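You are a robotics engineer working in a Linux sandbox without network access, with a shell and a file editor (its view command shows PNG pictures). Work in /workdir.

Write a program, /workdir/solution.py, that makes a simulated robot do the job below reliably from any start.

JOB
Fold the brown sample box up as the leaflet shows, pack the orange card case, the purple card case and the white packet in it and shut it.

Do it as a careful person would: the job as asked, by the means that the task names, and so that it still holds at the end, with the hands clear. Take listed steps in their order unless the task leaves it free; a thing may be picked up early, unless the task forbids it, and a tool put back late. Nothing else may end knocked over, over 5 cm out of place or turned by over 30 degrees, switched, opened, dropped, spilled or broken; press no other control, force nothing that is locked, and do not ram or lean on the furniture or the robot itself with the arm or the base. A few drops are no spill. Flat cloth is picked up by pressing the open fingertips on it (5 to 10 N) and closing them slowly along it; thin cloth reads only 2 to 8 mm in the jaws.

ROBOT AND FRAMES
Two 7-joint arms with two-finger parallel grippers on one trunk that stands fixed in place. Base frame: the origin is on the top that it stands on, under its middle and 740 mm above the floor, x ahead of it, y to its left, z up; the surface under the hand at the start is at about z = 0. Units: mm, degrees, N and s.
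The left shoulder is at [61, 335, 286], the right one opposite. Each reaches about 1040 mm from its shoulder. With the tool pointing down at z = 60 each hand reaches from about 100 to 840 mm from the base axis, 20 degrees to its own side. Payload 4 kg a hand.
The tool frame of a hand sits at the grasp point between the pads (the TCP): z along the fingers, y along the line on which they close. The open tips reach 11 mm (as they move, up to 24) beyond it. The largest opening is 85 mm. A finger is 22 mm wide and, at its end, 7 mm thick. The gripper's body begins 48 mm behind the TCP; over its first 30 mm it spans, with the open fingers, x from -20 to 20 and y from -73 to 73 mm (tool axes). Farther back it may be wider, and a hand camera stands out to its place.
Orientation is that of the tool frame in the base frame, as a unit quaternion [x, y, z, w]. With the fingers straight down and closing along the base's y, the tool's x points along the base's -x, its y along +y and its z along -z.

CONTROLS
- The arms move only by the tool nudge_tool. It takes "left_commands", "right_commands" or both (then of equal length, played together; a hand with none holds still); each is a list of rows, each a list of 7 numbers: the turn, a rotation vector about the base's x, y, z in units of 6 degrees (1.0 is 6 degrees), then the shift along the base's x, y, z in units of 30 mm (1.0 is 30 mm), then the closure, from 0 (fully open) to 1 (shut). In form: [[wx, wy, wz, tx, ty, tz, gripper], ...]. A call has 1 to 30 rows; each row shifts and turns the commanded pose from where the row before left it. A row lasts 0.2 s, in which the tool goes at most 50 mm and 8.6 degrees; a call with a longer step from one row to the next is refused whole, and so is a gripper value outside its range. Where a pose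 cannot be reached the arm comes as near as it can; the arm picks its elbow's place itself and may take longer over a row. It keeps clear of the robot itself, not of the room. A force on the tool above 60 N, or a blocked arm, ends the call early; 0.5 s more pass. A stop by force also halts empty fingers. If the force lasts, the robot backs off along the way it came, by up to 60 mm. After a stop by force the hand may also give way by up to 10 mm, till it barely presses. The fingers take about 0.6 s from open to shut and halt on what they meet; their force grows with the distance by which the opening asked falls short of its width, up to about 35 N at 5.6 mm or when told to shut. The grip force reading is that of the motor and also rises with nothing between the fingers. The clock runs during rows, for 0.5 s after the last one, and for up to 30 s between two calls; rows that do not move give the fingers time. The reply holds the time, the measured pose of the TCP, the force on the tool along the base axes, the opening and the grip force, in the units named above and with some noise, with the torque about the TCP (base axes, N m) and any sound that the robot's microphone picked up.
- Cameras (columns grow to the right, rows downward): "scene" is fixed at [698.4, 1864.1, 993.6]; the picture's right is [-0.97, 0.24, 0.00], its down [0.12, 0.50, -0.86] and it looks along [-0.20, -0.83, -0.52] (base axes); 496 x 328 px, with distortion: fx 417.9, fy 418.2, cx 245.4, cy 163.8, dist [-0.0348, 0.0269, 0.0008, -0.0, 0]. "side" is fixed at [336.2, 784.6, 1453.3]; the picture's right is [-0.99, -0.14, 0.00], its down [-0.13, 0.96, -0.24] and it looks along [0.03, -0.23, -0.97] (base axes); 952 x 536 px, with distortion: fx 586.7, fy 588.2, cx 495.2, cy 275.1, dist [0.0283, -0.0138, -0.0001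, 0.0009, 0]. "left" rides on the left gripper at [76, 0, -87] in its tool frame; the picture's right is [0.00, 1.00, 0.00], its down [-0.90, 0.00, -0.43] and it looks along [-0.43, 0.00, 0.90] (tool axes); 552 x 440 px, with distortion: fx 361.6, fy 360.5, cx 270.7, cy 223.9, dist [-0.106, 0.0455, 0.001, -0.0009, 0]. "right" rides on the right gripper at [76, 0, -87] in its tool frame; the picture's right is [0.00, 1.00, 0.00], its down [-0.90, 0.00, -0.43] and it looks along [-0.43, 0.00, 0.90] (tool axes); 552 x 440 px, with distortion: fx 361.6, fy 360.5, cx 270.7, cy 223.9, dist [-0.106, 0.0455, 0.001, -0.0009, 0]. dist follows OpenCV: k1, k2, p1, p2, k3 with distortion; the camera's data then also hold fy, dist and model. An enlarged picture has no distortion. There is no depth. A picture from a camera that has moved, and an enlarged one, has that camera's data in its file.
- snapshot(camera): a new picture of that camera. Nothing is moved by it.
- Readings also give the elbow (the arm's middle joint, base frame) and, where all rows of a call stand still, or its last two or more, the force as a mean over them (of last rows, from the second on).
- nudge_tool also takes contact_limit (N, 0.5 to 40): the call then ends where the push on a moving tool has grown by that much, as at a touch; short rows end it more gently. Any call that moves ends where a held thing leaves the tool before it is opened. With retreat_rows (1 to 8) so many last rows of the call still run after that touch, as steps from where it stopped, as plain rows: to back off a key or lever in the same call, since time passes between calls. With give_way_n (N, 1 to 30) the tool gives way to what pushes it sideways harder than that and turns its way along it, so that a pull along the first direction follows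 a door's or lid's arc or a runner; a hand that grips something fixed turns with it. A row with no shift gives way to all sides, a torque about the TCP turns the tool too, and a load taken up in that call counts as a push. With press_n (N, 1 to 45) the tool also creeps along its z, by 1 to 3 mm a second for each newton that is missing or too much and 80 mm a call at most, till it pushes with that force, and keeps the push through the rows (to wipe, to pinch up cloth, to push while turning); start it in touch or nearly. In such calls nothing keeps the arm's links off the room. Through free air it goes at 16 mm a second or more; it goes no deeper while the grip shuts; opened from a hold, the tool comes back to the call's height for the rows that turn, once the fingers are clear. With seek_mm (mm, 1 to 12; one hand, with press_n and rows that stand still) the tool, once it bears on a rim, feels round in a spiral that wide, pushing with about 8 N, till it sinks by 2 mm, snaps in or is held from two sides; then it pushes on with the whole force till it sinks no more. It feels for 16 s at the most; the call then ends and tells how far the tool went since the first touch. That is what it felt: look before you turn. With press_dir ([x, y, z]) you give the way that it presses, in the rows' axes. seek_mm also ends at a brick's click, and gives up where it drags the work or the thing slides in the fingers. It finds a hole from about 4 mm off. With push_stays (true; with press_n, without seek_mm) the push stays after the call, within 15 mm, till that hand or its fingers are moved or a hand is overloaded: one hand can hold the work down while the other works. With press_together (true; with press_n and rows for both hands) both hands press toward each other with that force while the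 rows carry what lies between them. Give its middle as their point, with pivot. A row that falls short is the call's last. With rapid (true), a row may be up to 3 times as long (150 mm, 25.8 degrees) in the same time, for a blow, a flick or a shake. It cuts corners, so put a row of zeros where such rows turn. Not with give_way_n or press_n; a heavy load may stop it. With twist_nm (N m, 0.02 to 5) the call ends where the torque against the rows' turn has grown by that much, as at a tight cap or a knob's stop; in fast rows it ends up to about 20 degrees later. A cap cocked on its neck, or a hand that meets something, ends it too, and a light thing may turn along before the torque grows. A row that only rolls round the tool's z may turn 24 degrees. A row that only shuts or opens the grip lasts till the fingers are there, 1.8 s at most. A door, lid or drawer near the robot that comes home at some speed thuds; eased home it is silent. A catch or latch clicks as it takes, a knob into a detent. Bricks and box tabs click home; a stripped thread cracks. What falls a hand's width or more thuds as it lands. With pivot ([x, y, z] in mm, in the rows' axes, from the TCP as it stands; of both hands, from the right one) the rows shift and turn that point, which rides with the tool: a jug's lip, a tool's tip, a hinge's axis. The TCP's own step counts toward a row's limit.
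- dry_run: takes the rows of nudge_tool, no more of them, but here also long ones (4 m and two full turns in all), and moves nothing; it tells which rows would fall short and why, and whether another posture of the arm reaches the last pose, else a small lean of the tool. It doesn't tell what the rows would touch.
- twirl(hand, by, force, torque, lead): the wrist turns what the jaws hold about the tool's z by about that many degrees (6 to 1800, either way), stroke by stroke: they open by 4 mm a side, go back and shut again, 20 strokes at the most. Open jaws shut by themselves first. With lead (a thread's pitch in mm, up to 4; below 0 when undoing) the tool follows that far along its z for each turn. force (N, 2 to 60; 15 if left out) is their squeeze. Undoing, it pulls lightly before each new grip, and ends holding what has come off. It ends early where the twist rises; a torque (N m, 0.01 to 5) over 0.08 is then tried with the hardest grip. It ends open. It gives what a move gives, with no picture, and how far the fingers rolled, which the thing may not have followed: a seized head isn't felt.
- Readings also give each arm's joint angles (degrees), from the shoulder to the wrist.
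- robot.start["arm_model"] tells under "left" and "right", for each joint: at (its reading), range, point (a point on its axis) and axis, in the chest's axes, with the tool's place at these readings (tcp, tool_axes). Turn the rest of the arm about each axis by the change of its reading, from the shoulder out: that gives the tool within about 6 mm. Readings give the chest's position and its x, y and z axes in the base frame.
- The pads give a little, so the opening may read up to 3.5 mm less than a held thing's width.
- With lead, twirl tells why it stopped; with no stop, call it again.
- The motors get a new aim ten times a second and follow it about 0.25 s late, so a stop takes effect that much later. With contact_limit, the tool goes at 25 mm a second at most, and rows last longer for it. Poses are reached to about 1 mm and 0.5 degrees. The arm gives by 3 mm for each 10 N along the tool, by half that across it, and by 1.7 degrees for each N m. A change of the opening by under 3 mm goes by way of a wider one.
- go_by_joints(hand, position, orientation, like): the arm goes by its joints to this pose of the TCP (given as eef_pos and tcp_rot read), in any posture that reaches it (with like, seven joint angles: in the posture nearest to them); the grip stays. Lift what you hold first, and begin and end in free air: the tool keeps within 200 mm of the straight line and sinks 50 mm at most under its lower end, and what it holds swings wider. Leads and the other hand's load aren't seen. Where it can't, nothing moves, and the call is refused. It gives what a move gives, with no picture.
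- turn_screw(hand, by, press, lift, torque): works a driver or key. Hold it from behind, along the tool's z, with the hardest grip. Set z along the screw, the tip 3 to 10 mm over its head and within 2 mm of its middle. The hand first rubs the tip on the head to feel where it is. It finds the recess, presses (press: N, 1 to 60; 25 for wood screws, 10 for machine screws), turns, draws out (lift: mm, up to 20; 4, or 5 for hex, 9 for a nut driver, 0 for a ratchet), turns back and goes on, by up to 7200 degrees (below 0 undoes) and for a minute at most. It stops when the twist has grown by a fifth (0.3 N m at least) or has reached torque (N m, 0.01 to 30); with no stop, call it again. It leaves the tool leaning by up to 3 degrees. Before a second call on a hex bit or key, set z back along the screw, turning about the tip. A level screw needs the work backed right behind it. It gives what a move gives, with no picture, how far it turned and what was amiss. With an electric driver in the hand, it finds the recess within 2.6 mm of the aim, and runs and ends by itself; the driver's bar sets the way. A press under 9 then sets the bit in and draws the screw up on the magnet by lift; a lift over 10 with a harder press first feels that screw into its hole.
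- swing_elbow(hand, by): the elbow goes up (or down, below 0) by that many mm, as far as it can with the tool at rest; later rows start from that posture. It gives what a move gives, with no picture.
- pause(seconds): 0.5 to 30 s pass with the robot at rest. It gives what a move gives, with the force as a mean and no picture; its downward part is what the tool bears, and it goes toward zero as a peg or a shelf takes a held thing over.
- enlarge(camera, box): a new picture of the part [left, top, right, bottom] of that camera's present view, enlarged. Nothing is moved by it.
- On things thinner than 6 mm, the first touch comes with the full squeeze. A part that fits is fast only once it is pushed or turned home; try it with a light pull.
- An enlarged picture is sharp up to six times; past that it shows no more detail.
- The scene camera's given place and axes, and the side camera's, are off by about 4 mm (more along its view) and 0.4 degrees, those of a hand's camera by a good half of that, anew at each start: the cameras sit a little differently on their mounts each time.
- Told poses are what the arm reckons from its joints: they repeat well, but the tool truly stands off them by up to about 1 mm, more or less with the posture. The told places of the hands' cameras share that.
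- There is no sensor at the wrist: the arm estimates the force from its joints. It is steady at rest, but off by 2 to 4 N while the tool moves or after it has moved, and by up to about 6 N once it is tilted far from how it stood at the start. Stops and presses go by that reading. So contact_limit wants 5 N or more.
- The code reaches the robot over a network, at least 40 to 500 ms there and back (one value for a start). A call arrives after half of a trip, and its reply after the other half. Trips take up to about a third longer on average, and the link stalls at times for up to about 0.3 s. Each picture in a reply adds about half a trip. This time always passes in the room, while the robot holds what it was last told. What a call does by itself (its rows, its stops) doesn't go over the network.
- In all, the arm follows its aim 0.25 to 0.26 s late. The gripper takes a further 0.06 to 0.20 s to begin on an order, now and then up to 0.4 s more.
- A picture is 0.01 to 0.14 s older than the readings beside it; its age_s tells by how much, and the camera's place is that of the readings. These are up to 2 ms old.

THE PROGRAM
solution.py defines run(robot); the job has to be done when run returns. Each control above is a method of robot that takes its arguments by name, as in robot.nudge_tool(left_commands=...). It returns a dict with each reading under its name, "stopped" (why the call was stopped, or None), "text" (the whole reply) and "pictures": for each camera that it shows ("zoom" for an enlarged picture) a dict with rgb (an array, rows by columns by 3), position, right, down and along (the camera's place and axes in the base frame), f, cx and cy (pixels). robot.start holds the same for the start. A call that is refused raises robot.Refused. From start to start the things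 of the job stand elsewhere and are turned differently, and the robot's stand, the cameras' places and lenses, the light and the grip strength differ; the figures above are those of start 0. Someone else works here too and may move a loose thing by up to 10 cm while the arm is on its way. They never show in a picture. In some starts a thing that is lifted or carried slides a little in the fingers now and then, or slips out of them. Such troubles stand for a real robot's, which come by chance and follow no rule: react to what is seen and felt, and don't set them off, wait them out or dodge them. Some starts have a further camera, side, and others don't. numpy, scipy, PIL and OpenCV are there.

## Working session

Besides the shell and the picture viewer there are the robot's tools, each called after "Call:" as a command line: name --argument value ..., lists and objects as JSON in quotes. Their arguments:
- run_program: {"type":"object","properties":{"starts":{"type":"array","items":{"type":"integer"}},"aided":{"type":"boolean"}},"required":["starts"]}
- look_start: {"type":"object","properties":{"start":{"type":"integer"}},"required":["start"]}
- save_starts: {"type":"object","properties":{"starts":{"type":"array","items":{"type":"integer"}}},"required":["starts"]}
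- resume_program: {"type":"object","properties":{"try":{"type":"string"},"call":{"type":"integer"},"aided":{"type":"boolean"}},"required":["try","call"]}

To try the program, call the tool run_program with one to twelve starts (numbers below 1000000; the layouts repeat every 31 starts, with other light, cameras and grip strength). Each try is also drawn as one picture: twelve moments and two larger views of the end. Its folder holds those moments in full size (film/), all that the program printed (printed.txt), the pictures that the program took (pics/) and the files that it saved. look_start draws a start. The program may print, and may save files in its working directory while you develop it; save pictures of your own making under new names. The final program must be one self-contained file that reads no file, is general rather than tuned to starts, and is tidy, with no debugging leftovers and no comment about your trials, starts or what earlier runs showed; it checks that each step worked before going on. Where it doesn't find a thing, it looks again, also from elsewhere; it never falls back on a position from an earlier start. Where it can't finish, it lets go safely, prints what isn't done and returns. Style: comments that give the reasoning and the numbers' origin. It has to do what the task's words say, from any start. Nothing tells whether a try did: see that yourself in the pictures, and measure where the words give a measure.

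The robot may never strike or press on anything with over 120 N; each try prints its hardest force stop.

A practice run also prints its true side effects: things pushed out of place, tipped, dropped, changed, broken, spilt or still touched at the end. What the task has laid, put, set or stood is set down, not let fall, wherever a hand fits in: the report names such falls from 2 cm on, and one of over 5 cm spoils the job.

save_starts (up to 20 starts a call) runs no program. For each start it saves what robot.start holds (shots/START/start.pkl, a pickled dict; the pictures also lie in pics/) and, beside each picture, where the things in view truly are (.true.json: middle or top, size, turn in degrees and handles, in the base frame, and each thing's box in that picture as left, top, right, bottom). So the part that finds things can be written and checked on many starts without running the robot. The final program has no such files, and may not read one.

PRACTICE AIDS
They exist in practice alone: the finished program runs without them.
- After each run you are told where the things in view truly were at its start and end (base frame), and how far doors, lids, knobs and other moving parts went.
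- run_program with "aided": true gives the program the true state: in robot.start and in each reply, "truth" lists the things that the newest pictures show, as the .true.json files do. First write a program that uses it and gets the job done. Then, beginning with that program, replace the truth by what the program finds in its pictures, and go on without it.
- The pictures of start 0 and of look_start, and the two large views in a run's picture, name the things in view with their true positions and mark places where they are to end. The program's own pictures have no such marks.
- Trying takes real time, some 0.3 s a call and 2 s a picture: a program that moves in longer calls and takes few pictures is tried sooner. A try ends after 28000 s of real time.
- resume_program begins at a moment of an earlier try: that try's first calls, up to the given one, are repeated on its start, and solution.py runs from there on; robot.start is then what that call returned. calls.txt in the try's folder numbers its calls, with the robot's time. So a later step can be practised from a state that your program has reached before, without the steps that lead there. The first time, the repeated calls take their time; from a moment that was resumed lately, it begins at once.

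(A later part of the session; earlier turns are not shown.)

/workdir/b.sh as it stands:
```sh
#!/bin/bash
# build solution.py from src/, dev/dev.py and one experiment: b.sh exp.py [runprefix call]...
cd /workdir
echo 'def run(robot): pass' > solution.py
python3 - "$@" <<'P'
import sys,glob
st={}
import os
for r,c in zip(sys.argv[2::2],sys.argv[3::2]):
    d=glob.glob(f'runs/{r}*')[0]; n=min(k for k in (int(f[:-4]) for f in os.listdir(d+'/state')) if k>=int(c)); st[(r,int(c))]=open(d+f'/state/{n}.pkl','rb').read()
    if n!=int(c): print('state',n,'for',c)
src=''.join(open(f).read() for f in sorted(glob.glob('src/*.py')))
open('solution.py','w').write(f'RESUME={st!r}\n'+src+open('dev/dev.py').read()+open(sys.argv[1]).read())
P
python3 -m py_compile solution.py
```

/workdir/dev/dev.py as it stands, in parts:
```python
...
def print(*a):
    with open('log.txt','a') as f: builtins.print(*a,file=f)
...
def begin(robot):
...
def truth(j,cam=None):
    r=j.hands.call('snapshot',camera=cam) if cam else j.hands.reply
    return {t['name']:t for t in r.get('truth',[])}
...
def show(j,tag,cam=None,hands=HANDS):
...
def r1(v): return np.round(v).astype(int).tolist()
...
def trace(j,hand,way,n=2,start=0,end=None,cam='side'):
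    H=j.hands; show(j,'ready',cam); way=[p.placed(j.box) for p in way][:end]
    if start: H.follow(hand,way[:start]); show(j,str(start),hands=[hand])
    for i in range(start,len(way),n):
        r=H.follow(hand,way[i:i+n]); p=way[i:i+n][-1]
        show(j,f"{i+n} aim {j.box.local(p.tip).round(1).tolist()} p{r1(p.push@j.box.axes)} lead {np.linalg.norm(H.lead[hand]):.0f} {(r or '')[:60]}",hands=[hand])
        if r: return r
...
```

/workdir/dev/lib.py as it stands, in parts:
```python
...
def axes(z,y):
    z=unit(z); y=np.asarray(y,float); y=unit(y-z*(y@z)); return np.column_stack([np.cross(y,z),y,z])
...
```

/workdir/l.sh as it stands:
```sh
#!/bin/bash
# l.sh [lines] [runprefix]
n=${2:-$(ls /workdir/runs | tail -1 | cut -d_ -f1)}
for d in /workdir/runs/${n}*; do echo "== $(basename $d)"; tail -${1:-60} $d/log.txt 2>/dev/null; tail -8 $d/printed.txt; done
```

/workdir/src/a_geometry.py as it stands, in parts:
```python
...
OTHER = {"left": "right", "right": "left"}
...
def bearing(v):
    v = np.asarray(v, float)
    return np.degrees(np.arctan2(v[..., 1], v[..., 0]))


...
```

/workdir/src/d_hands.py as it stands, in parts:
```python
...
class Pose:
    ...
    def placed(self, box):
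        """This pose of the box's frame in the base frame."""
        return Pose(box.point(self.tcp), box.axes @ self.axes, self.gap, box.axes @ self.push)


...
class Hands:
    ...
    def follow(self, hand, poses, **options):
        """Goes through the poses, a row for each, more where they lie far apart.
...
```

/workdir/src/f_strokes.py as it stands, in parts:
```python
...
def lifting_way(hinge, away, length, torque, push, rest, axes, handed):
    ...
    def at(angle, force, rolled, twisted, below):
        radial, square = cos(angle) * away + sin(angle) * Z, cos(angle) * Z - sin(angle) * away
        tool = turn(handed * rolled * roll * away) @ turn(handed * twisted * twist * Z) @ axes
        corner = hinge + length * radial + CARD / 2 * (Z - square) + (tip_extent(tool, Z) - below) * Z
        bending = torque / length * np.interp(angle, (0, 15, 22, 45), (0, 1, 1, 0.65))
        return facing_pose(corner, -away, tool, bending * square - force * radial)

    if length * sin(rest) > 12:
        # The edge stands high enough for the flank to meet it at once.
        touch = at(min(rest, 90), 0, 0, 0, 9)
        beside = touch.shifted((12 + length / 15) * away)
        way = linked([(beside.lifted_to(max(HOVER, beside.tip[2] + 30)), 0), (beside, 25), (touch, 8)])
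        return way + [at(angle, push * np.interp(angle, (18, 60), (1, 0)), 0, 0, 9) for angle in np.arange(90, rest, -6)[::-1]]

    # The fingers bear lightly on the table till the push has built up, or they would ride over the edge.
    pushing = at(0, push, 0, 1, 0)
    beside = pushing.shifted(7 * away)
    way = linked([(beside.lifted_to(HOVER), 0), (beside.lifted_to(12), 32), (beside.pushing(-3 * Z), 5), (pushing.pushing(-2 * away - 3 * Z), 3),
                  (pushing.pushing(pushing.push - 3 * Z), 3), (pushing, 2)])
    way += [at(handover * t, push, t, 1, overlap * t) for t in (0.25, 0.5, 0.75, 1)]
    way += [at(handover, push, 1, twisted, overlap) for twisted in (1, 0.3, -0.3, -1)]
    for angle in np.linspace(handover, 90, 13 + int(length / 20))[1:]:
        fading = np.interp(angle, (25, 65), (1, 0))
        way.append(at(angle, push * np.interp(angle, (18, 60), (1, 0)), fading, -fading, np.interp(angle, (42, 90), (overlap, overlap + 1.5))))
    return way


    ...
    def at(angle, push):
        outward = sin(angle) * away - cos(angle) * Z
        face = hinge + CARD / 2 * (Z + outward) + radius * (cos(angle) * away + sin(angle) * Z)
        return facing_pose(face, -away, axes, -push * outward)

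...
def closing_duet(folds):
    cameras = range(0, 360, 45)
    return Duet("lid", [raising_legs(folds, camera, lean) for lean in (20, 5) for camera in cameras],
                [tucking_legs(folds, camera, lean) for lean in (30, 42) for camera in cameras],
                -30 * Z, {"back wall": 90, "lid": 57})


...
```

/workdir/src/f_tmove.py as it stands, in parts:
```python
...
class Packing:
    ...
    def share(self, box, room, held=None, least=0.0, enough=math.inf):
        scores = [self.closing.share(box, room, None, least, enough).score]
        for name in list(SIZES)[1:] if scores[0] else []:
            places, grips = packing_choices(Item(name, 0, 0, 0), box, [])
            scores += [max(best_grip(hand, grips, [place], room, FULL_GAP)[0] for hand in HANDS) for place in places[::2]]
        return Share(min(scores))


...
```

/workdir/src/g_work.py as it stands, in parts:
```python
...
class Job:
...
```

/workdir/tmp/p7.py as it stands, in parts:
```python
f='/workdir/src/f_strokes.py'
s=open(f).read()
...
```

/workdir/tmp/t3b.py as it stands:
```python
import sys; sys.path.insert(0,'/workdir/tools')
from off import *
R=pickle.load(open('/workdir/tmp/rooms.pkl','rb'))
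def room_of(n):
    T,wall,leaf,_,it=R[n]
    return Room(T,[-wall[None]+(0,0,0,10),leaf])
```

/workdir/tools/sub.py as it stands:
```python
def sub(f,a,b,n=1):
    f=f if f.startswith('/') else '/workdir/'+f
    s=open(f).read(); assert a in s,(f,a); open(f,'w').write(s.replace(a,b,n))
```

```bash
cd /workdir && ./l.sh 40
```

```text
== 072_start0
resume ('070_start0', 166)
cam 180 push 9: h1 FL=9.0 tip [0, 292, 6] f[2, 9, -1]  h-1 FL=9.6 tip [1, 292, 7] f[0, 11, -1]  0.9
cam 180 push 11: h1 FL=9.6 tip [0, 292, 7] f[2, 11, -2]  h-1 FL=9.7 tip [0, 292, 7] f[4, 13, -4]  1.5
cam 180 push 13: h1 FL=10.0 tip [0, 292, 7] f[2, 17, -2]  h-1 FL=9.4 tip [0, 292, 7] f[1, 16, -1]  1.4
cam 180 push 17: h1 FL=1.3 tip [0, 276, 12] f[2, 2, 0]  h-1 FL=6.6 tip [0, 291, 7] f[1, 19, -1]  1.2
cam -90 push 9: h1 FL=9.5 tip [-1, 298, 6] f[1, 13, 0]  h-1 FL=1.0 tip [-2, 294, 6] f[-3, 9, -6]  1.0
cam -90 push 11: h1 FL=9.7 tip [-1, 298, 6] f[1, 17, -2]  h-1 FL=6.2 tip [-3, 297, 5] f[-4, 17, -6]  1.1
cam -90 push 13: h1 FL=9.6 tip [-1, 297, 6] f[2, 16, -2]  h-1 FL=11.1 tip [-1, 296, 7] f[7, 21, 1]  1.5
cam -90 push 17: h1 FL=9.8 tip [-2, 296, 6] f[3, 22, -1]  h-1 FL=10.7 tip [-2, 294, 6] f[6, 24, 2]  0.7
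```

```bash
cd /workdir && python3 - <<'E'
import sys; sys.path.insert(0,'tools')
from sub import sub
sub('src/f_strokes.py','''    # The fingers bear lightly on the table till the push has built up, or they would ride over the edge.
    pushing = at(0, push, 0, 1, 0)''','''    # The fingers bear lightly on the table till the push has built up, or they would ride over the edge.
    # So they would with more than about 13 N on the corner; the full push comes after the handover.
    gentle = 10.5
    pushing = at(0, gentle, 0, 1, 0)''')
sub('src/f_strokes.py','''    way += [at(handover * t, push, t, 1, overlap * t) for t in (0.25, 0.5, 0.75, 1)]
    way += [at(handover, push, 1, twisted, overlap) for twisted in (1, 0.3, -0.3, -1)]''','''    way += [at(handover * t, gentle, t, 1, overlap * t) for t in (0.25, 0.5, 0.75, 1)]
    way += [at(handover, gentle, 1, twisted, overlap) for twisted in (1, 0.3, -0.3, -1)] + [at(handover, push, 1, -1, overlap)]''')
E
cat > dev/g9.py <<'E'
Job.look=quick_look
def main(robot):
    j=begin(robot); H=j.hands; truth(j,'side'); j.look()
    k=closing_duet(j.box.folds); p=k.share(j.box,j.room,j.held); w=p.worker
    print(w,[ (r1(l[0].tip),round(bearing(l[0].axes[:,0])),len(l)) for l in p.legs])
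    for n,(hand,leg) in enumerate(zip(itertools.cycle((w,OTHER[w])),p.legs)):
        print('LEG',n,hand)
        if n in(3,5): trace(j,hand,leg,2,0,cam='side')
        else: H.follow(hand,[q.placed(j.box) for q in leg]); show(j,'end','side')
E
./b.sh dev/g9.py 070_start3 176
```

```text
(no output)
```

Call:
resume_program --try "070_start3" --call 176 --aided true

```text
start 3: the program ran to its end; ended at 537 s after 37 calls; force stops 0; side effects: samples flap is still touched; picture: runs/073_start3/film.png
truly, at the start (base frame, mm): brown sample box middle [197.0, -139.0, 2.0], turned 168.0 degrees; orange card case middle [466.0, -113.0, 9.0], turned 131.0 degrees; brown sample box inside top [197.0, -141.0, 3.0], turned 168.0 degrees; purple card case middle [458.0, -284.0, 9.0], turned -84.0 degrees; white packet middle [272.0, -491.0, 10.0], turned 158.0 degrees; brown sample box left front ear middle [358.0, -74.0, 2.0], turned to -0.0 degrees (shut 90.0, open 0.0); brown sample box left side middle [339.0, -169.0, 2.0], turned to 0.0 degrees (shut 90.0, open 0.0); brown sample box left lid wing middle [290.0, -349.0, 2.0], turned to 0.0 degrees (shut 90.0, open 0.0); brown sample box inner wall middle [228.0, 3.0, 2.0], turned to -0.0 degrees (shut 90.0, open 0.0); brown sample box wall top middle [222.0, -21.0, 2.0], turned to -0.0 degrees (shut 90.0, open 0.0)
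truly, at the end (base frame, mm): brown sample box middle [392.0, -143.0, 2.0], turned 86.0 degrees; orange card case middle [386.0, -206.0, 12.0], turned 86.0 degrees; purple card case middle [394.0, -80.0, 12.0], turned -94.0 degrees; brown sample box lid flap middle [457.0, -148.0, 97.0], turned to 28.1 degrees (shut 90.0, open 0.0); brown sample box wall top middle [461.0, -148.0, 47.0], turned to 88.4 degrees (shut 90.0, open 0.0); brown sample box lid middle [378.0, -142.0, 73.0], turned to 72.3 degrees (shut 90.0, open 0.0); brown sample box inner wall middle [457.0, -148.0, 25.0], turned to 90.7 degrees (shut 90.0, open 0.0); brown sample box front wall middle [464.0, -148.0, 24.0], turned to 89.3 degrees (shut 90.0, open 0.0); brown sample box back wall middle [319.0, -138.0, 24.0], turned to 84.4 degrees (shut 90.0, open 0.0); brown sample box right lid wing middle [395.0, -26.0, 58.0], turned to 88.1 degrees (shut 90.0, open 0.0); brown sample box right side middle [401.0, -22.0, 24.0], turned to 89.4 degrees (shut 90.0, open 0.0); brown sample box left side middle [384.0, -265.0, 24.0], turned to 89.0 degrees (shut 90.0, open 0.0)
truly, parts that move: brown sample box left front ear turns from 90 (shut) to 0 (open) degrees: -0 at the start, -34.9 to 90 on the way, 89.6 at the end; brown sample box left side turns from 90 (shut) to 0 (open) degrees: 0 at the start, 0 to 149.5 on the way, 89 at the end; brown sample box left lid wing turns from 90 (shut) to 0 (open) degrees: 0 at the start, 0 to 88.2 on the way, 88 at the end; brown sample box inner wall turns from 90 (shut) to 0 (open) degrees: -0 at the start, -0 to 107.3 on the way, 90.7 at the end; brown sample box wall top turns from 90 (shut) to 0 (open) degrees: -0 at the start, -0 to 88.4 on the way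, 88.4 at the end; brown sample box front wall turns from 90 (shut) to 0 (open) degrees: -0 at the start, -0 to 90.5 on the way, 89.3 at the end; brown sample box back wall turns from 90 (shut) to 0 (open) degrees: -0 at the start, -0.4 to 90.6 on the way, 84.4 at the end; brown sample box left back ear turns from 90 (shut) to 0 (open) degrees: 0 at the start, -34.8 to 135.8 on the way, 89.1 at the end
```

```bash
cd /workdir && ./l.sh 60 | cut -c1-250
```

```text
== 073_start3
resume ('070_start3', 176)
left [([0, 288, 100], 137, 33), ([0, -69, 55], -90, 10), ([0, 23, 79], 137, 2), ([0, -98, 126], -90, 8), ([0, 21, 75], 137, 15), ([0, -83, 90], -90, 34), ([0, 75, 53], 135, 7), ([0, -47, 66], -90, 27)]
LEG 0 left
[180] end t=498 box [394.0, -143.7] y86.5 FW=90 WT=85 IW=94 BW=91 LID=57 FL=53 LFE=90 LW=88 RFE=90 RBE=90 RW=88 | l [1.0, 22.0, 82.4] f[2, 1, 7] | r [-0.9, -72.2, 46.0] f[0, -9, 20]
LEG 1 right
[182] end t=501 box [392.8, -143.6] y86.2 FW=89 WT=85 IW=94 BW=90 LID=58 FL=53 LBE=90 LW=88 RS=90 RBE=90 RW=88 | l [1.4, 22.6, 81.1] f[2, 1, 5] | r [0.1, -97.7, 126.8] f[0, -1, 1]
LEG 2 left
[184] end t=502 box [392.8, -143.6] y86.2 FW=89 WT=85 IW=94 BW=90 LID=64 FL=53 LBE=90 LW=88 RS=90 RBE=90 RW=88 | l [1.1, 20.2, 73.6] f[1, 1, 6] | r [0.2, -97.7, 126.1] f[0, -2, 2]
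LEG 3 right
[185] ready t=502 box [392.8, -143.6] y86.2 FW=89 WT=85 IW=94 BW=90 LID=64 FL=53 LBE=90 LW=88 RS=90 RBE=90 RW=88 | l [1.1, 20.2, 73.6] f[1, 1, 6] | r [0.2, -97.7, 126.1] f[0, -2, 2]
[186] 2 aim [0.0, -94.5, 118.2] p[0, 0, 0] lead 0  d[-0.3, 1.4] -0.2  | r [0.6, -94.3, 118.6] f[0, -2, 4]
[187] 4 aim [0.0, -86.5, 102.4] p[0, 0, 0] lead 0  d[-0.4, 1.5] -0.0 RS=0 RFE=90 | r [0.7, -85.5, 102.7] f[-1, -2, 3]
[188] 6 aim [0.0, -84.6, 96.0] p[0, 0, 0] lead 0  d[-0.4, 1.5] -0.0  | r [0.0, -84.2, 96.2] f[0, -2, 3]
[189] 8 aim [0.0, -82.7, 89.6] p[0, 1, 0] lead 1  d[-0.0, 1.5] -0.0  | r [0.6, -82.1, 89.5] f[-2, -1, 4]
LEG 4 left
[191] end t=510 box [392.7, -143.3] y86.4 FW=89 WT=85 IW=94 BW=90 LID=64 FL=54 LFE=90 LBE=90 RFE=90 RBE=90 RW=88 | l [1.2, 74.6, 51.1] f[1, 1, 21] | r [0.5, -82.2, 89.7] f[-2, -1, 4]
LEG 5 right
[192] ready t=510 box [392.7, -143.3] y86.4 FW=89 WT=85 IW=94 BW=90 LID=64 FL=54 LFE=90 LBE=90 RFE=90 RBE=90 RW=88 | l [1.2, 74.6, 51.1] f[1, 1, 21] | r [0.5, -82.2, 89.7] f[-2, -1, 4]
[193] 2 aim [0.0, -81.3, 87.0] p[0, 1, -1] lead 1  d[-0.0, 1.5] -0.0 LID=66 | r [1.0, -80.5, 87.4] f[-1, -2, 4]
[194] 4 aim [0.0, -78.5, 81.8] p[0, 2, -1] lead 2  d[-0.0, 1.5] -0.0 LID=70 | r [0.9, -76.9, 81.8] f[-1, -2, 3]
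[195] 6 aim [0.0, -75.0, 76.4] p[0, 3, -1] lead 3  d[-0.0, 1.5] -0.0 BW=90 LID=75 | r [0.6, -72.7, 76.2] f[-1, -1, 2]
[196] 8 aim [0.0, -71.7, 70.7] p[0, 4, -2] lead 3  d[-0.0, 1.5] -0.0 BW=89 LID=80 | r [0.7, -68.0, 69.9] f[-1, -2, 4]
[197] 10 aim [0.0, -70.9, 64.6] p[0, 4, -1] lead 3  d[-0.0, 1.5] -0.0 LID=83 | r [0.7, -68.2, 63.6] f[0, -2, 3]
[198] 12 aim [0.0, -71.8, 58.4] p[0, 4, -1] lead 3  d[-0.0, 1.5] -0.0 LID=86 FL=46 | r [0.5, -68.5, 58.5] f[-1, -3, 5]
[199] 14 aim [0.0, -72.6, 52.3] p[0, 4, -1] lead 3  d[-0.0, 1.5] -0.0 BW=89 LID=87 FL=33 | r [0.5, -69.6, 53.5] f[-2, -1, 8]
[200] 16 aim [0.0, -75.1, 49.2] p[0, 3, -1] lead 3  d[-0.0, 1.5] -0.0 FL=27 | r [0.9, -72.6, 51.7] f[-1, -1, 6]
[201] 18 aim [0.0, -79.5, 49.2] p[0, 2, 0] lead 2  d[-0.0, 1.5] -0.0 LID=87 FL=32 | r [0.9, -77.8, 49.8] f[0, -1, 3]
[202] 20 aim [0.0, -83.8, 49.2] p[0, 1, 0] lead 1  d[0.3, 1.5] -0.4 BW=88 FL=41 | r [0.1, -83.4, 49.6] f[-2, -1, 3]
[203] 22 aim [0.0, -86.0, 64.2] p[0, 0, 0] lead 0  d[0.3, 1.5] -0.4  | r [0.1, -85.9, 65.3] f[-2, -3, 1]
[204] 24 aim [0.0, -86.0, 94.2] p[0, 0, 0] lead 0  d[0.3, 1.5] -0.4  | r [0.3, -85.6, 94.9] f[-2, -2, 0]
[205] 26 aim [0.0, -60.0, 97.0] p[0, 0, 0] lead 0  d[0.3, 1.5] -0.4  | r [0.0, -59.7, 97.8] f[-2, -2, 3]
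[206] 28 aim [0.0, -47.0, 90.8] p[0, 0, 0] lead 0  d[0.3, 1.5] -0.4  | r [0.7, -47.1, 91.3] f[0, -2, 2]
[207] 30 aim [0.0, -47.0, 79.9] p[0, 0, 0] lead 0  d[0.3, 1.5] -0.4  | r [0.3, -47.0, 80.5] f[0, 0, 2]
[208] 32 aim [0.0, -47.0, 73.1] p[0, 0, 0] lead 0  d[0.3, 1.5] -0.4  | r [0.3, -46.9, 73.6] f[0, -2, 2]
[209] 34 aim [0.0, -47.0, 66.3] p[0, 0, 0] lead 0  d[0.3, 1.5] -0.4  | r [0.5, -47.2, 67.3] f[-1, -1, 1]
LEG 6 left
[211] end t=530 box [392.6, -143.1] y86.0 FW=89 WT=85 IW=94 BW=88 LID=85 FL=41 LFE=90 LW=88 RS=89 RFE=90 RW=88 | l [0.9, 144.1, 102.9] f[0, 0, 2] | r [0.5, -47.2, 67.6] f[0, -1, 1]
LEG 7 right
[213] end t=537 box [392.3, -143.0] y86.0 FW=89 WT=88 IW=91 BW=84 LID=72 FL=28 LFE=90 LBE=89 LW=88 RFE=90 RW=88 | l [0.8, 144.5, 102.9] f[0, 0, 1] | r [0.3, -67.3, 99.8] f[-1, -1, 4]
```

```bash
cd /workdir && head -40 runs/070_start0/log.txt | cut -c1-200; echo; cat runs/070_start7/log.txt | cut -c1-200 | head -60
```

```text
[2] == right side
[2] -- carry purple card case by left from [647, 402, 0] to [670, 360, 0] y-34 z[0.0, 0.0, -1.0]
[10] -- slide to [266, 428] y-114 by left at [-80, 0, 6]
[16] look t=40 d[-3.1, -9.4] -0.9 box [258.6, 434.4] y-115.5 
[21]    plan 7 worker right cam 172 hold [-55, -25, 6] z[0.24, -0.0, -0.97] cpu 0
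[24] look t=71 d[-7.5, -0.5] 2.0 box [261.4, 441.4] y-113.5 RS=150 RFE=-53 RBE=-49
[24] == left side
[24] -- carry orange card case by left from [462, 703, 0] to [565, 815, 0] y140 z[0.0, 0.0, -1.0]
[34] look t=104 d[-14.2, 8.6] -1.3 box [275.0, 451.0] y-114.8 RS=88 RFE=-29 RBE=-33
[41] -- carry white packet by left from [598, 247, 0] to [670, 220, 0] y-87 z[0.0, 0.0, -1.0]
[41]    make way right
[50] -- slide to [383, 351] y14 by left at [122, 0, 16]
[61]    plan 13 worker right cam 85 hold [-15, 25, 11] z[-0.0, -0.64, -0.77] cpu 20
[64] look t=183 d[-0.1, -0.4] 0.1 box [384.0, 350.0] y13.8 LS=84 LFE=-33 LBE=-33 RFE=-27
[64] == left front ear
[65]    make way right
[67]    make way left
[74]    plan 30 worker right cam 45 hold [70, 25, 6] z[-0.17, -0.17, -0.97] cpu 0
[76] look t=209 d[0.0, 0.0] 0.0 box [383.0, 349.6] y13.6 LS=80 LFE=82
[76] == right front ear
[87]    plan 31 worker left cam 0 hold [-35, 0, 6] z[0.17, 0.17, -0.97] cpu 0
[89] look t=231 d[-0.2, 0.0] 0.1 box [382.0, 349.8] y13.8 RS=82 RFE=78
[89] == front wall
[94]    plan 14 worker right cam 5 hold [70, 35, 6] z[-0.17, -0.17, -0.97] cpu 0
[96] look t=253 d[-0.4, 1.5] -0.8 box [381.2, 351.0] y12.8 FW=47 WT=26
[96] == inner wall
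[96] -- slide to [369, 268] y29 by right at [-122, 0, 16]
[97]    make way left
[107]    plan 21 worker right cam 90 hold [0, 185, 6] z[-0.24, 0.0, -0.97] cpu 0
   TEXT 110 heard: click, click
[112] look t=292 d[-0.0, -0.1] 0.0 box [369.0, 267.6] y29.3 FW=89 WT=87 IW=92 LS=90 LFE=90 RS=90 RFE=90
[112] == left back ear
[117]    plan 15 worker right cam -90 hold [0, 160, 9] z[-0.33, -0.33, -0.88] cpu 0
[119] look t=314 d[0.0, 0.0] 0.0 box [368.5, 268.4] y29.4 LBE=84
[119] == right back ear
[119] -- slide to [337, 403] y-163 by left at [-122, 0, 16]
[120]    make way right
[131]    plan 25 worker right cam -135 hold [-35, 0, 8] z[0.0, 0.47, -0.88] cpu 0
[133] look t=356 d[0.0, 0.0] 0.0 box [337.3, 403.4] y-163.1 RBE=84
[133] == back wall

[2] == left side
[2] -- slide to [299, -411] y-54 by left at [-80, 0, 3]
[2]    make way right
[10] look t=28 d[-6.6, -10.2] -0.3 box [287.0, -411.6] y-54.3 
[10]    make way left
[15]    plan 12 worker left cam 8 hold [55, 0, 5] z[-0.17, 0.17, -0.97] cpu 0
[18] look t=59 d[-0.1, 0.6] -0.2 box [287.4, -411.2] y-54.5 LS=97 LFE=-27 LBE=-36
[18] == right side
[18] -- carry orange card case by left from [107, -51, 0] to [-30, -165, 0] y-61 z[0.0, -0.5, -0.87]
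   TEXT 24 stopped in row 10 (left hand): the held thing left the tool; the commanded pose is now the measured one
[26] -- carry orange card case by left from [53, -102, 0] to [-30, -165, 0] y-65 z[0.0, 0.0, -1.0]
[39] -- carry purple card case by right from [166, -138, 0] to [75, 150, 0] y-31 z[0.0, -0.26, -0.97]
[39]    make way left
cpu 16.95427525 wall 147.41782450675964
^^^^^^^^^^^^^^^^^^^^^^^^^^^^^^^^^^^^^^^^^^^^^^^^^^^^^^^^^^^^^^
  File "solution.py", line 1505, in clear_away
    self.carry(name, hand, grip, parked)
    ~~~~~~~~~~^^^^^^^^^^^^^^^^^^^^^^^^^^
  File "solution.py", line 1856, in g
    r=f(j,*a,**k)
  File "solution.py", line 1464, in carry
    self.travel(hand, grip.placed(item).opened(opening).lifted_to(HOVER), [grip.placed(item), grip.placed(target)])
    ~~~~~~~~~~~^^^^^^^^^^^^^^^^^^^^^^^^^^^^^^^^^^^^^^^^^^^^^^^^^^^^^^^^^^^^^^^^^^^^^^^^^^^^^^^^^^^^^^^^^^^^^^^^^^^^
  File "solution.py", line 1318, in travel
    self.make_way(OTHER[hand], hand, goal, then)
    ~~~~~~~~~~~~~^^^^^^^^^^^^^^^^^^^^^^^^^^^^^^^
  File "solution.py", line 1856, in g
    r=f(j,*a,**k)
  File "solution.py", line 1346, in make_way
    raise Trouble(f"no place to take the {hand} hand out of the way")
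<run_path>.Trouble: no place to take the left hand out of the way
```

```bash
cd /workdir/tmp && cat t9.py t5.py; cat ../tools/off.py; cut -c1-200 ../runs/070_start12/log.txt | head -30; grep -v "make way" ../runs/070_start6/log.txt | cut -c1-160 | tail -42 | head -22
```

```text
from t3b import *
def draw(n,boxes,items=(),pts=(),size=600):
    room=room_of(n); im=np.full((size,size,3),255,np.uint8); k=size/1800
    def px(P): P=np.atleast_2d(P); return np.round(np.c_[size/2-P[:,1]*k,size*.68-P[:,0]*k]).astype(np.int32)
    cv2.polylines(im,[px(np.array(corners(room.table[[0,2,1,3]])))],True,(0,0,255),1)
    G=grid(np.arange(-700,1300,8),np.arange(-900,900,8)).reshape(-1,3)
    for p in px(G[room.floor_gaps(G)<0]):
        if 0<=p[0]<size and 0<=p[1]<size: im[p[1],p[0]]=(90,90,90)
    for B,c in boxes:
        for name in PANELS: cv2.polylines(im,[px(B.outline(name))],True,c,1)
    for it in items: cv2.polylines(im,[px(it.point(np.array([(-.5,-.5,0),(.5,-.5,0),(.5,.5,0),(-.5,.5,0)])*it.size))],True,(160,0,160),1)
    for P,c in pts: cv2.circle(im,tuple(px(P)[0]),2,c,-1)
    cv2.putText(im,str(n),(5,20),0,.7,(0,0,0),2)
    return im
if __name__=='__main__':
    sheet([draw(n,[(Box(*POSES[str(n)]),(200,120,0))],[Item(k,*c,y) for k,(c,y) in R[n][4].items()]) for n in map(int,sys.argv[1:])],3,500)
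from t3b import *
for n in map(int,sys.argv[1:]):
    t0=time.time()
    room=room_of(n); B=Box(*POSES[str(n)]); items=[Item(k,*c,y) for k,(c,y) in R[n][4].items()]
    try: first,sl=first_move(B,room,[s(B.folds) for s in STEPS[:2]])
    except Trouble as e: print(n,e); continue
    out=f'{n} side {first}'+(f' drag {(sl.target.origin-B.origin)[:2]} {sl.hand[0]}' if sl else '')+' (%.0fs)'%(time.time()-t0)
    if sl: B=sl.target
    I=Itinerary(room,[STEPS[first],STEPS[1-first]]+STEPS[2:]); k=1; out+=f' [{len(I.spots)}]'; hops=0
    while k<len(I.agenda) and hops<12:
        st,f=I.agenda[k]; B=B.folded(f); s=st.share(B,room).score
        if s>=.6*ROOMY and well_placed(B,room,-10): out+=' %d'%s; k+=1; continue
        hops+=1; S=I.slides(B,k)
        if not S: out+=f' NO PLACE {s:.0f}'; k+=1; continue
        sl=S[0]; out+=f" |{sl.target.origin[:2].round().astype(int)} {sl.target.yaw:.0f}{sl.hand[0]}"
        for it in list(items):
            if in_the_way(it,sl.places,10) or in_the_way(it,[sl.target],45):
                p=max((parking_place(it,h,room,sl.places,[p for s in S[1:] for p in s.places],[o for o in items if o is not it]) for h in HANDS),key=lambda p:p[0])
                out+=' P' if p[1] else ' NOPARK'
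                if p[1]: items[items.index(it)]=p[1]
        B=sl.target
    for it in items:
        places,grips=packing_choices(it,B,[])
        out+=' [%d]'%max(best_grip(h,grips,[it,p],room,85)[0] for h in HANDS for p in places)
    print(out,'(%ds)'%(time.time()-t0),flush=True)
import sys,json,pickle,glob,time,builtins
import numpy as np
exec(''.join(open(f).read() for f in sorted(glob.glob('/workdir/src/*.py'))))
POSES=json.load(open('/workdir/tools/poses.json'))
class FakeRobot:
    def __init__(s,n): s.start=pickle.load(open(f'/workdir/shots/{n}/start.pkl','rb'))
def start_views(n,cams=('scene','side')):
    r=FakeRobot(n); H=Hands(r); balls=np.vstack([H.shape(h) for h in HANDS]+[MAST_BALLS])
    return [View(r.start['pictures'][c],balls) for c in cams if c in r.start['pictures']]
def truths(n):
    T={}
    for f in glob.glob(f'/workdir/shots/{n}/pics/*.true.json'):
        for t in json.load(open(f))['things']: T[t['name']]=t
    return T
def sheet(ims,nx,w,name='/workdir/tmp/m.png'):
    ims=[cv2.resize(i,(w,int(w*ims[0].shape[0]/ims[0].shape[1])),interpolation=cv2.INTER_AREA) for i in ims]
    while len(ims)%nx: ims.append(ims[0]*0)
    cv2.imwrite(name,np.vstack([np.hstack(ims[i:i+nx]) for i in range(0,len(ims),nx)])[...,::-1])
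def line(im,v,P,c,closed=True,k=1):
    P=np.array(P,float); Q=np.vstack([np.linspace(a,b,8) for a,b in zip(P,np.roll(P,-1,0) if closed else P[1:])])
    cv2.polylines(im,[np.round(((v.pixels(Q)+.5)*k-.5)*8).astype(np.int32)],False,c,1,cv2.LINE_AA,3)
def corners(T):
    return [np.r_[np.linalg.solve(np.array([T[i,:2],T[(i+1)%4,:2]]),[T[i,3],T[(i+1)%4,3]]),0] for i in range(4)]
[2] == left side
[2] -- slide to [171, 162] y124 by right at [0, 0, 3]
[7] look t=26 d[-2.9, 15.6] 0.2 box [160.0, 151.0] y124.0 
[7]    make way right
[12]    plan 14 worker right cam -95 hold [55, 25, 9] z[0.33, -0.33, -0.88] cpu 0
[15] look t=56 d[-0.1, -0.2] -0.1 box [160.2, 151.0] y123.9 LS=81 LFE=-33 LBE=-33
[15] == right side
[15] -- carry orange card case by right from [273, -137, 0] to [390, -410, 0] y-144 z[0.0, -0.26, -0.97]
[24] -- carry purple card case by right from [234, -395, 0] to [285, -480, 0] y-26 z[0.0, 0.5, -0.87]
[33] -- carry white packet by left from [32, -211, 0] to [-240, 115, 0] y-161 z[0.0, 0.26, -0.97]
[38]    make way right
cpu 23.118085979 wall 140.01750540733337
^^^^^^^^^^^^^^^^^^^^^^^^^^^^^^^^^^^^^^^^^^^^^^^^^^^^^^^^^^^^^^^^^^^^^
  File "solution.py", line 1505, in clear_away
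    self.carry(name, hand, grip, parked)
    ~~~~~~~~~~^^^^^^^^^^^^^^^^^^^^^^^^^^
  File "solution.py", line 1856, in g
    r=f(j,*a,**k)
  File "solution.py", line 1479, in carry
    self.travel(hand, above, [grip.placed(target)], as_balls((item.balls()[:, :3] - take.tcp) @ take.axes, 10))
    ~~~~~~~~~~~^^^^^^^^^^^^^^^^^^^^^^^^^^^^^^^^^^^^^^^^^^^^^^^^^^^^^^^^^^^^^^^^^^^^^^^^^^^^^^^^^^^^^^^^^^^^^^^^
  File "solution.py", line 1318, in travel
    self.make_way(OTHER[hand], hand, goal, then)
    ~~~~~~~~~~~~~^^^^^^^^^^^^^^^^^^^^^^^^^^^^^^^
  File "solution.py", line 1856, in g
    r=f(j,*a,**k)
  File "solution.py", line 1346, in make_way
    raise Trouble(f"no place to take the {hand} hand out of the way")
<run_path>.Trouble: no place to take the right hand out of the way

[107] look t=322 d[0.0, 0.0] 0.0 box [300.0, 435.6] y-125.7 RBE=80
[107] == back wall
[112]    plan 17 worker left cam 90 hold [45, 102, 6] z[-0.24, 0.0, -0.97] cpu 0
[114] look t=341 d[-0.4, 1.2] -0.3 box [301.2, 435.0] y-126.0 TILT9 WT=81 IW=98 BW=9 RS=89
[114] == left lid wing
[119]    plan 13 worker left cam 172 hold [55, 220, 6] z[-0.24, 0.0, -0.97] cpu 0
[121] look t=363 d[0.0, 0.0] 0.0 box [301.2, 435.0] y-126.0 TILT10 LW=88
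[121] == right lid wing
[126]    plan 33 worker right cam -95 hold [-55, 195, 3] z[0.0, 0.0, -1.0] cpu 0
[128] look t=387 d[0.0, 0.0] 0.0 box [301.2, 435.0] y-126.0 TILT11 RW=88
[128] == lid flap
[128] -- slide to [323, 366] y163 by left at [-122, 0, 16]
[138]    plan 29 worker right cam -82 hold [-15, 150, 9] z[0.33, 0.33, -0.88] cpu 0
[140] look t=422 d[0.0, 0.0] 0.0 box [322.9, 365.4] y163.0 TILT11 FL=53
[141] -- carry orange card case by left from [670, 711, 0] to [383, 345, 3] y343 z[0.0, -0.26, -0.97]
[151] -- carry purple card case by left from [768, 249, 0] to [180, 10, 0] y-61 z[0.0, -0.5, -0.87]
[161] -- carry purple card case by left from [180, 10, 0] to [180, 10, 0] y-61 z[0.0, -0.5, -0.87]
[170] -- carry purple card case by left from [180, 9, 0] to [180, 10, 0] y-61 z[0.0, -0.5, -0.87]
[179] -- carry purple card case by left from [180, 9, 0] to [180, 10, 0] y-61 z[0.0, -0.5, -0.87]
[187] -- carry purple card case by left from [180, 10, 0] to [180, 10, 0] y-60 z[0.0, -0.5, -0.87]
[196] -- carry purple card case by left from [180, 9, 0] to [180, 10, 0] y-60 z[0.0, -0.5, -0.87]
[205] -- carry purple card case by left from [179, 10, 0] to [180, 10, 0] y-60 z[0.0, -0.5, -0.87]
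```

```bash
cd /workdir/tmp && timeout 200 python3 t9.py 7 14 12 6 0 3
```

```text
(no output)
```

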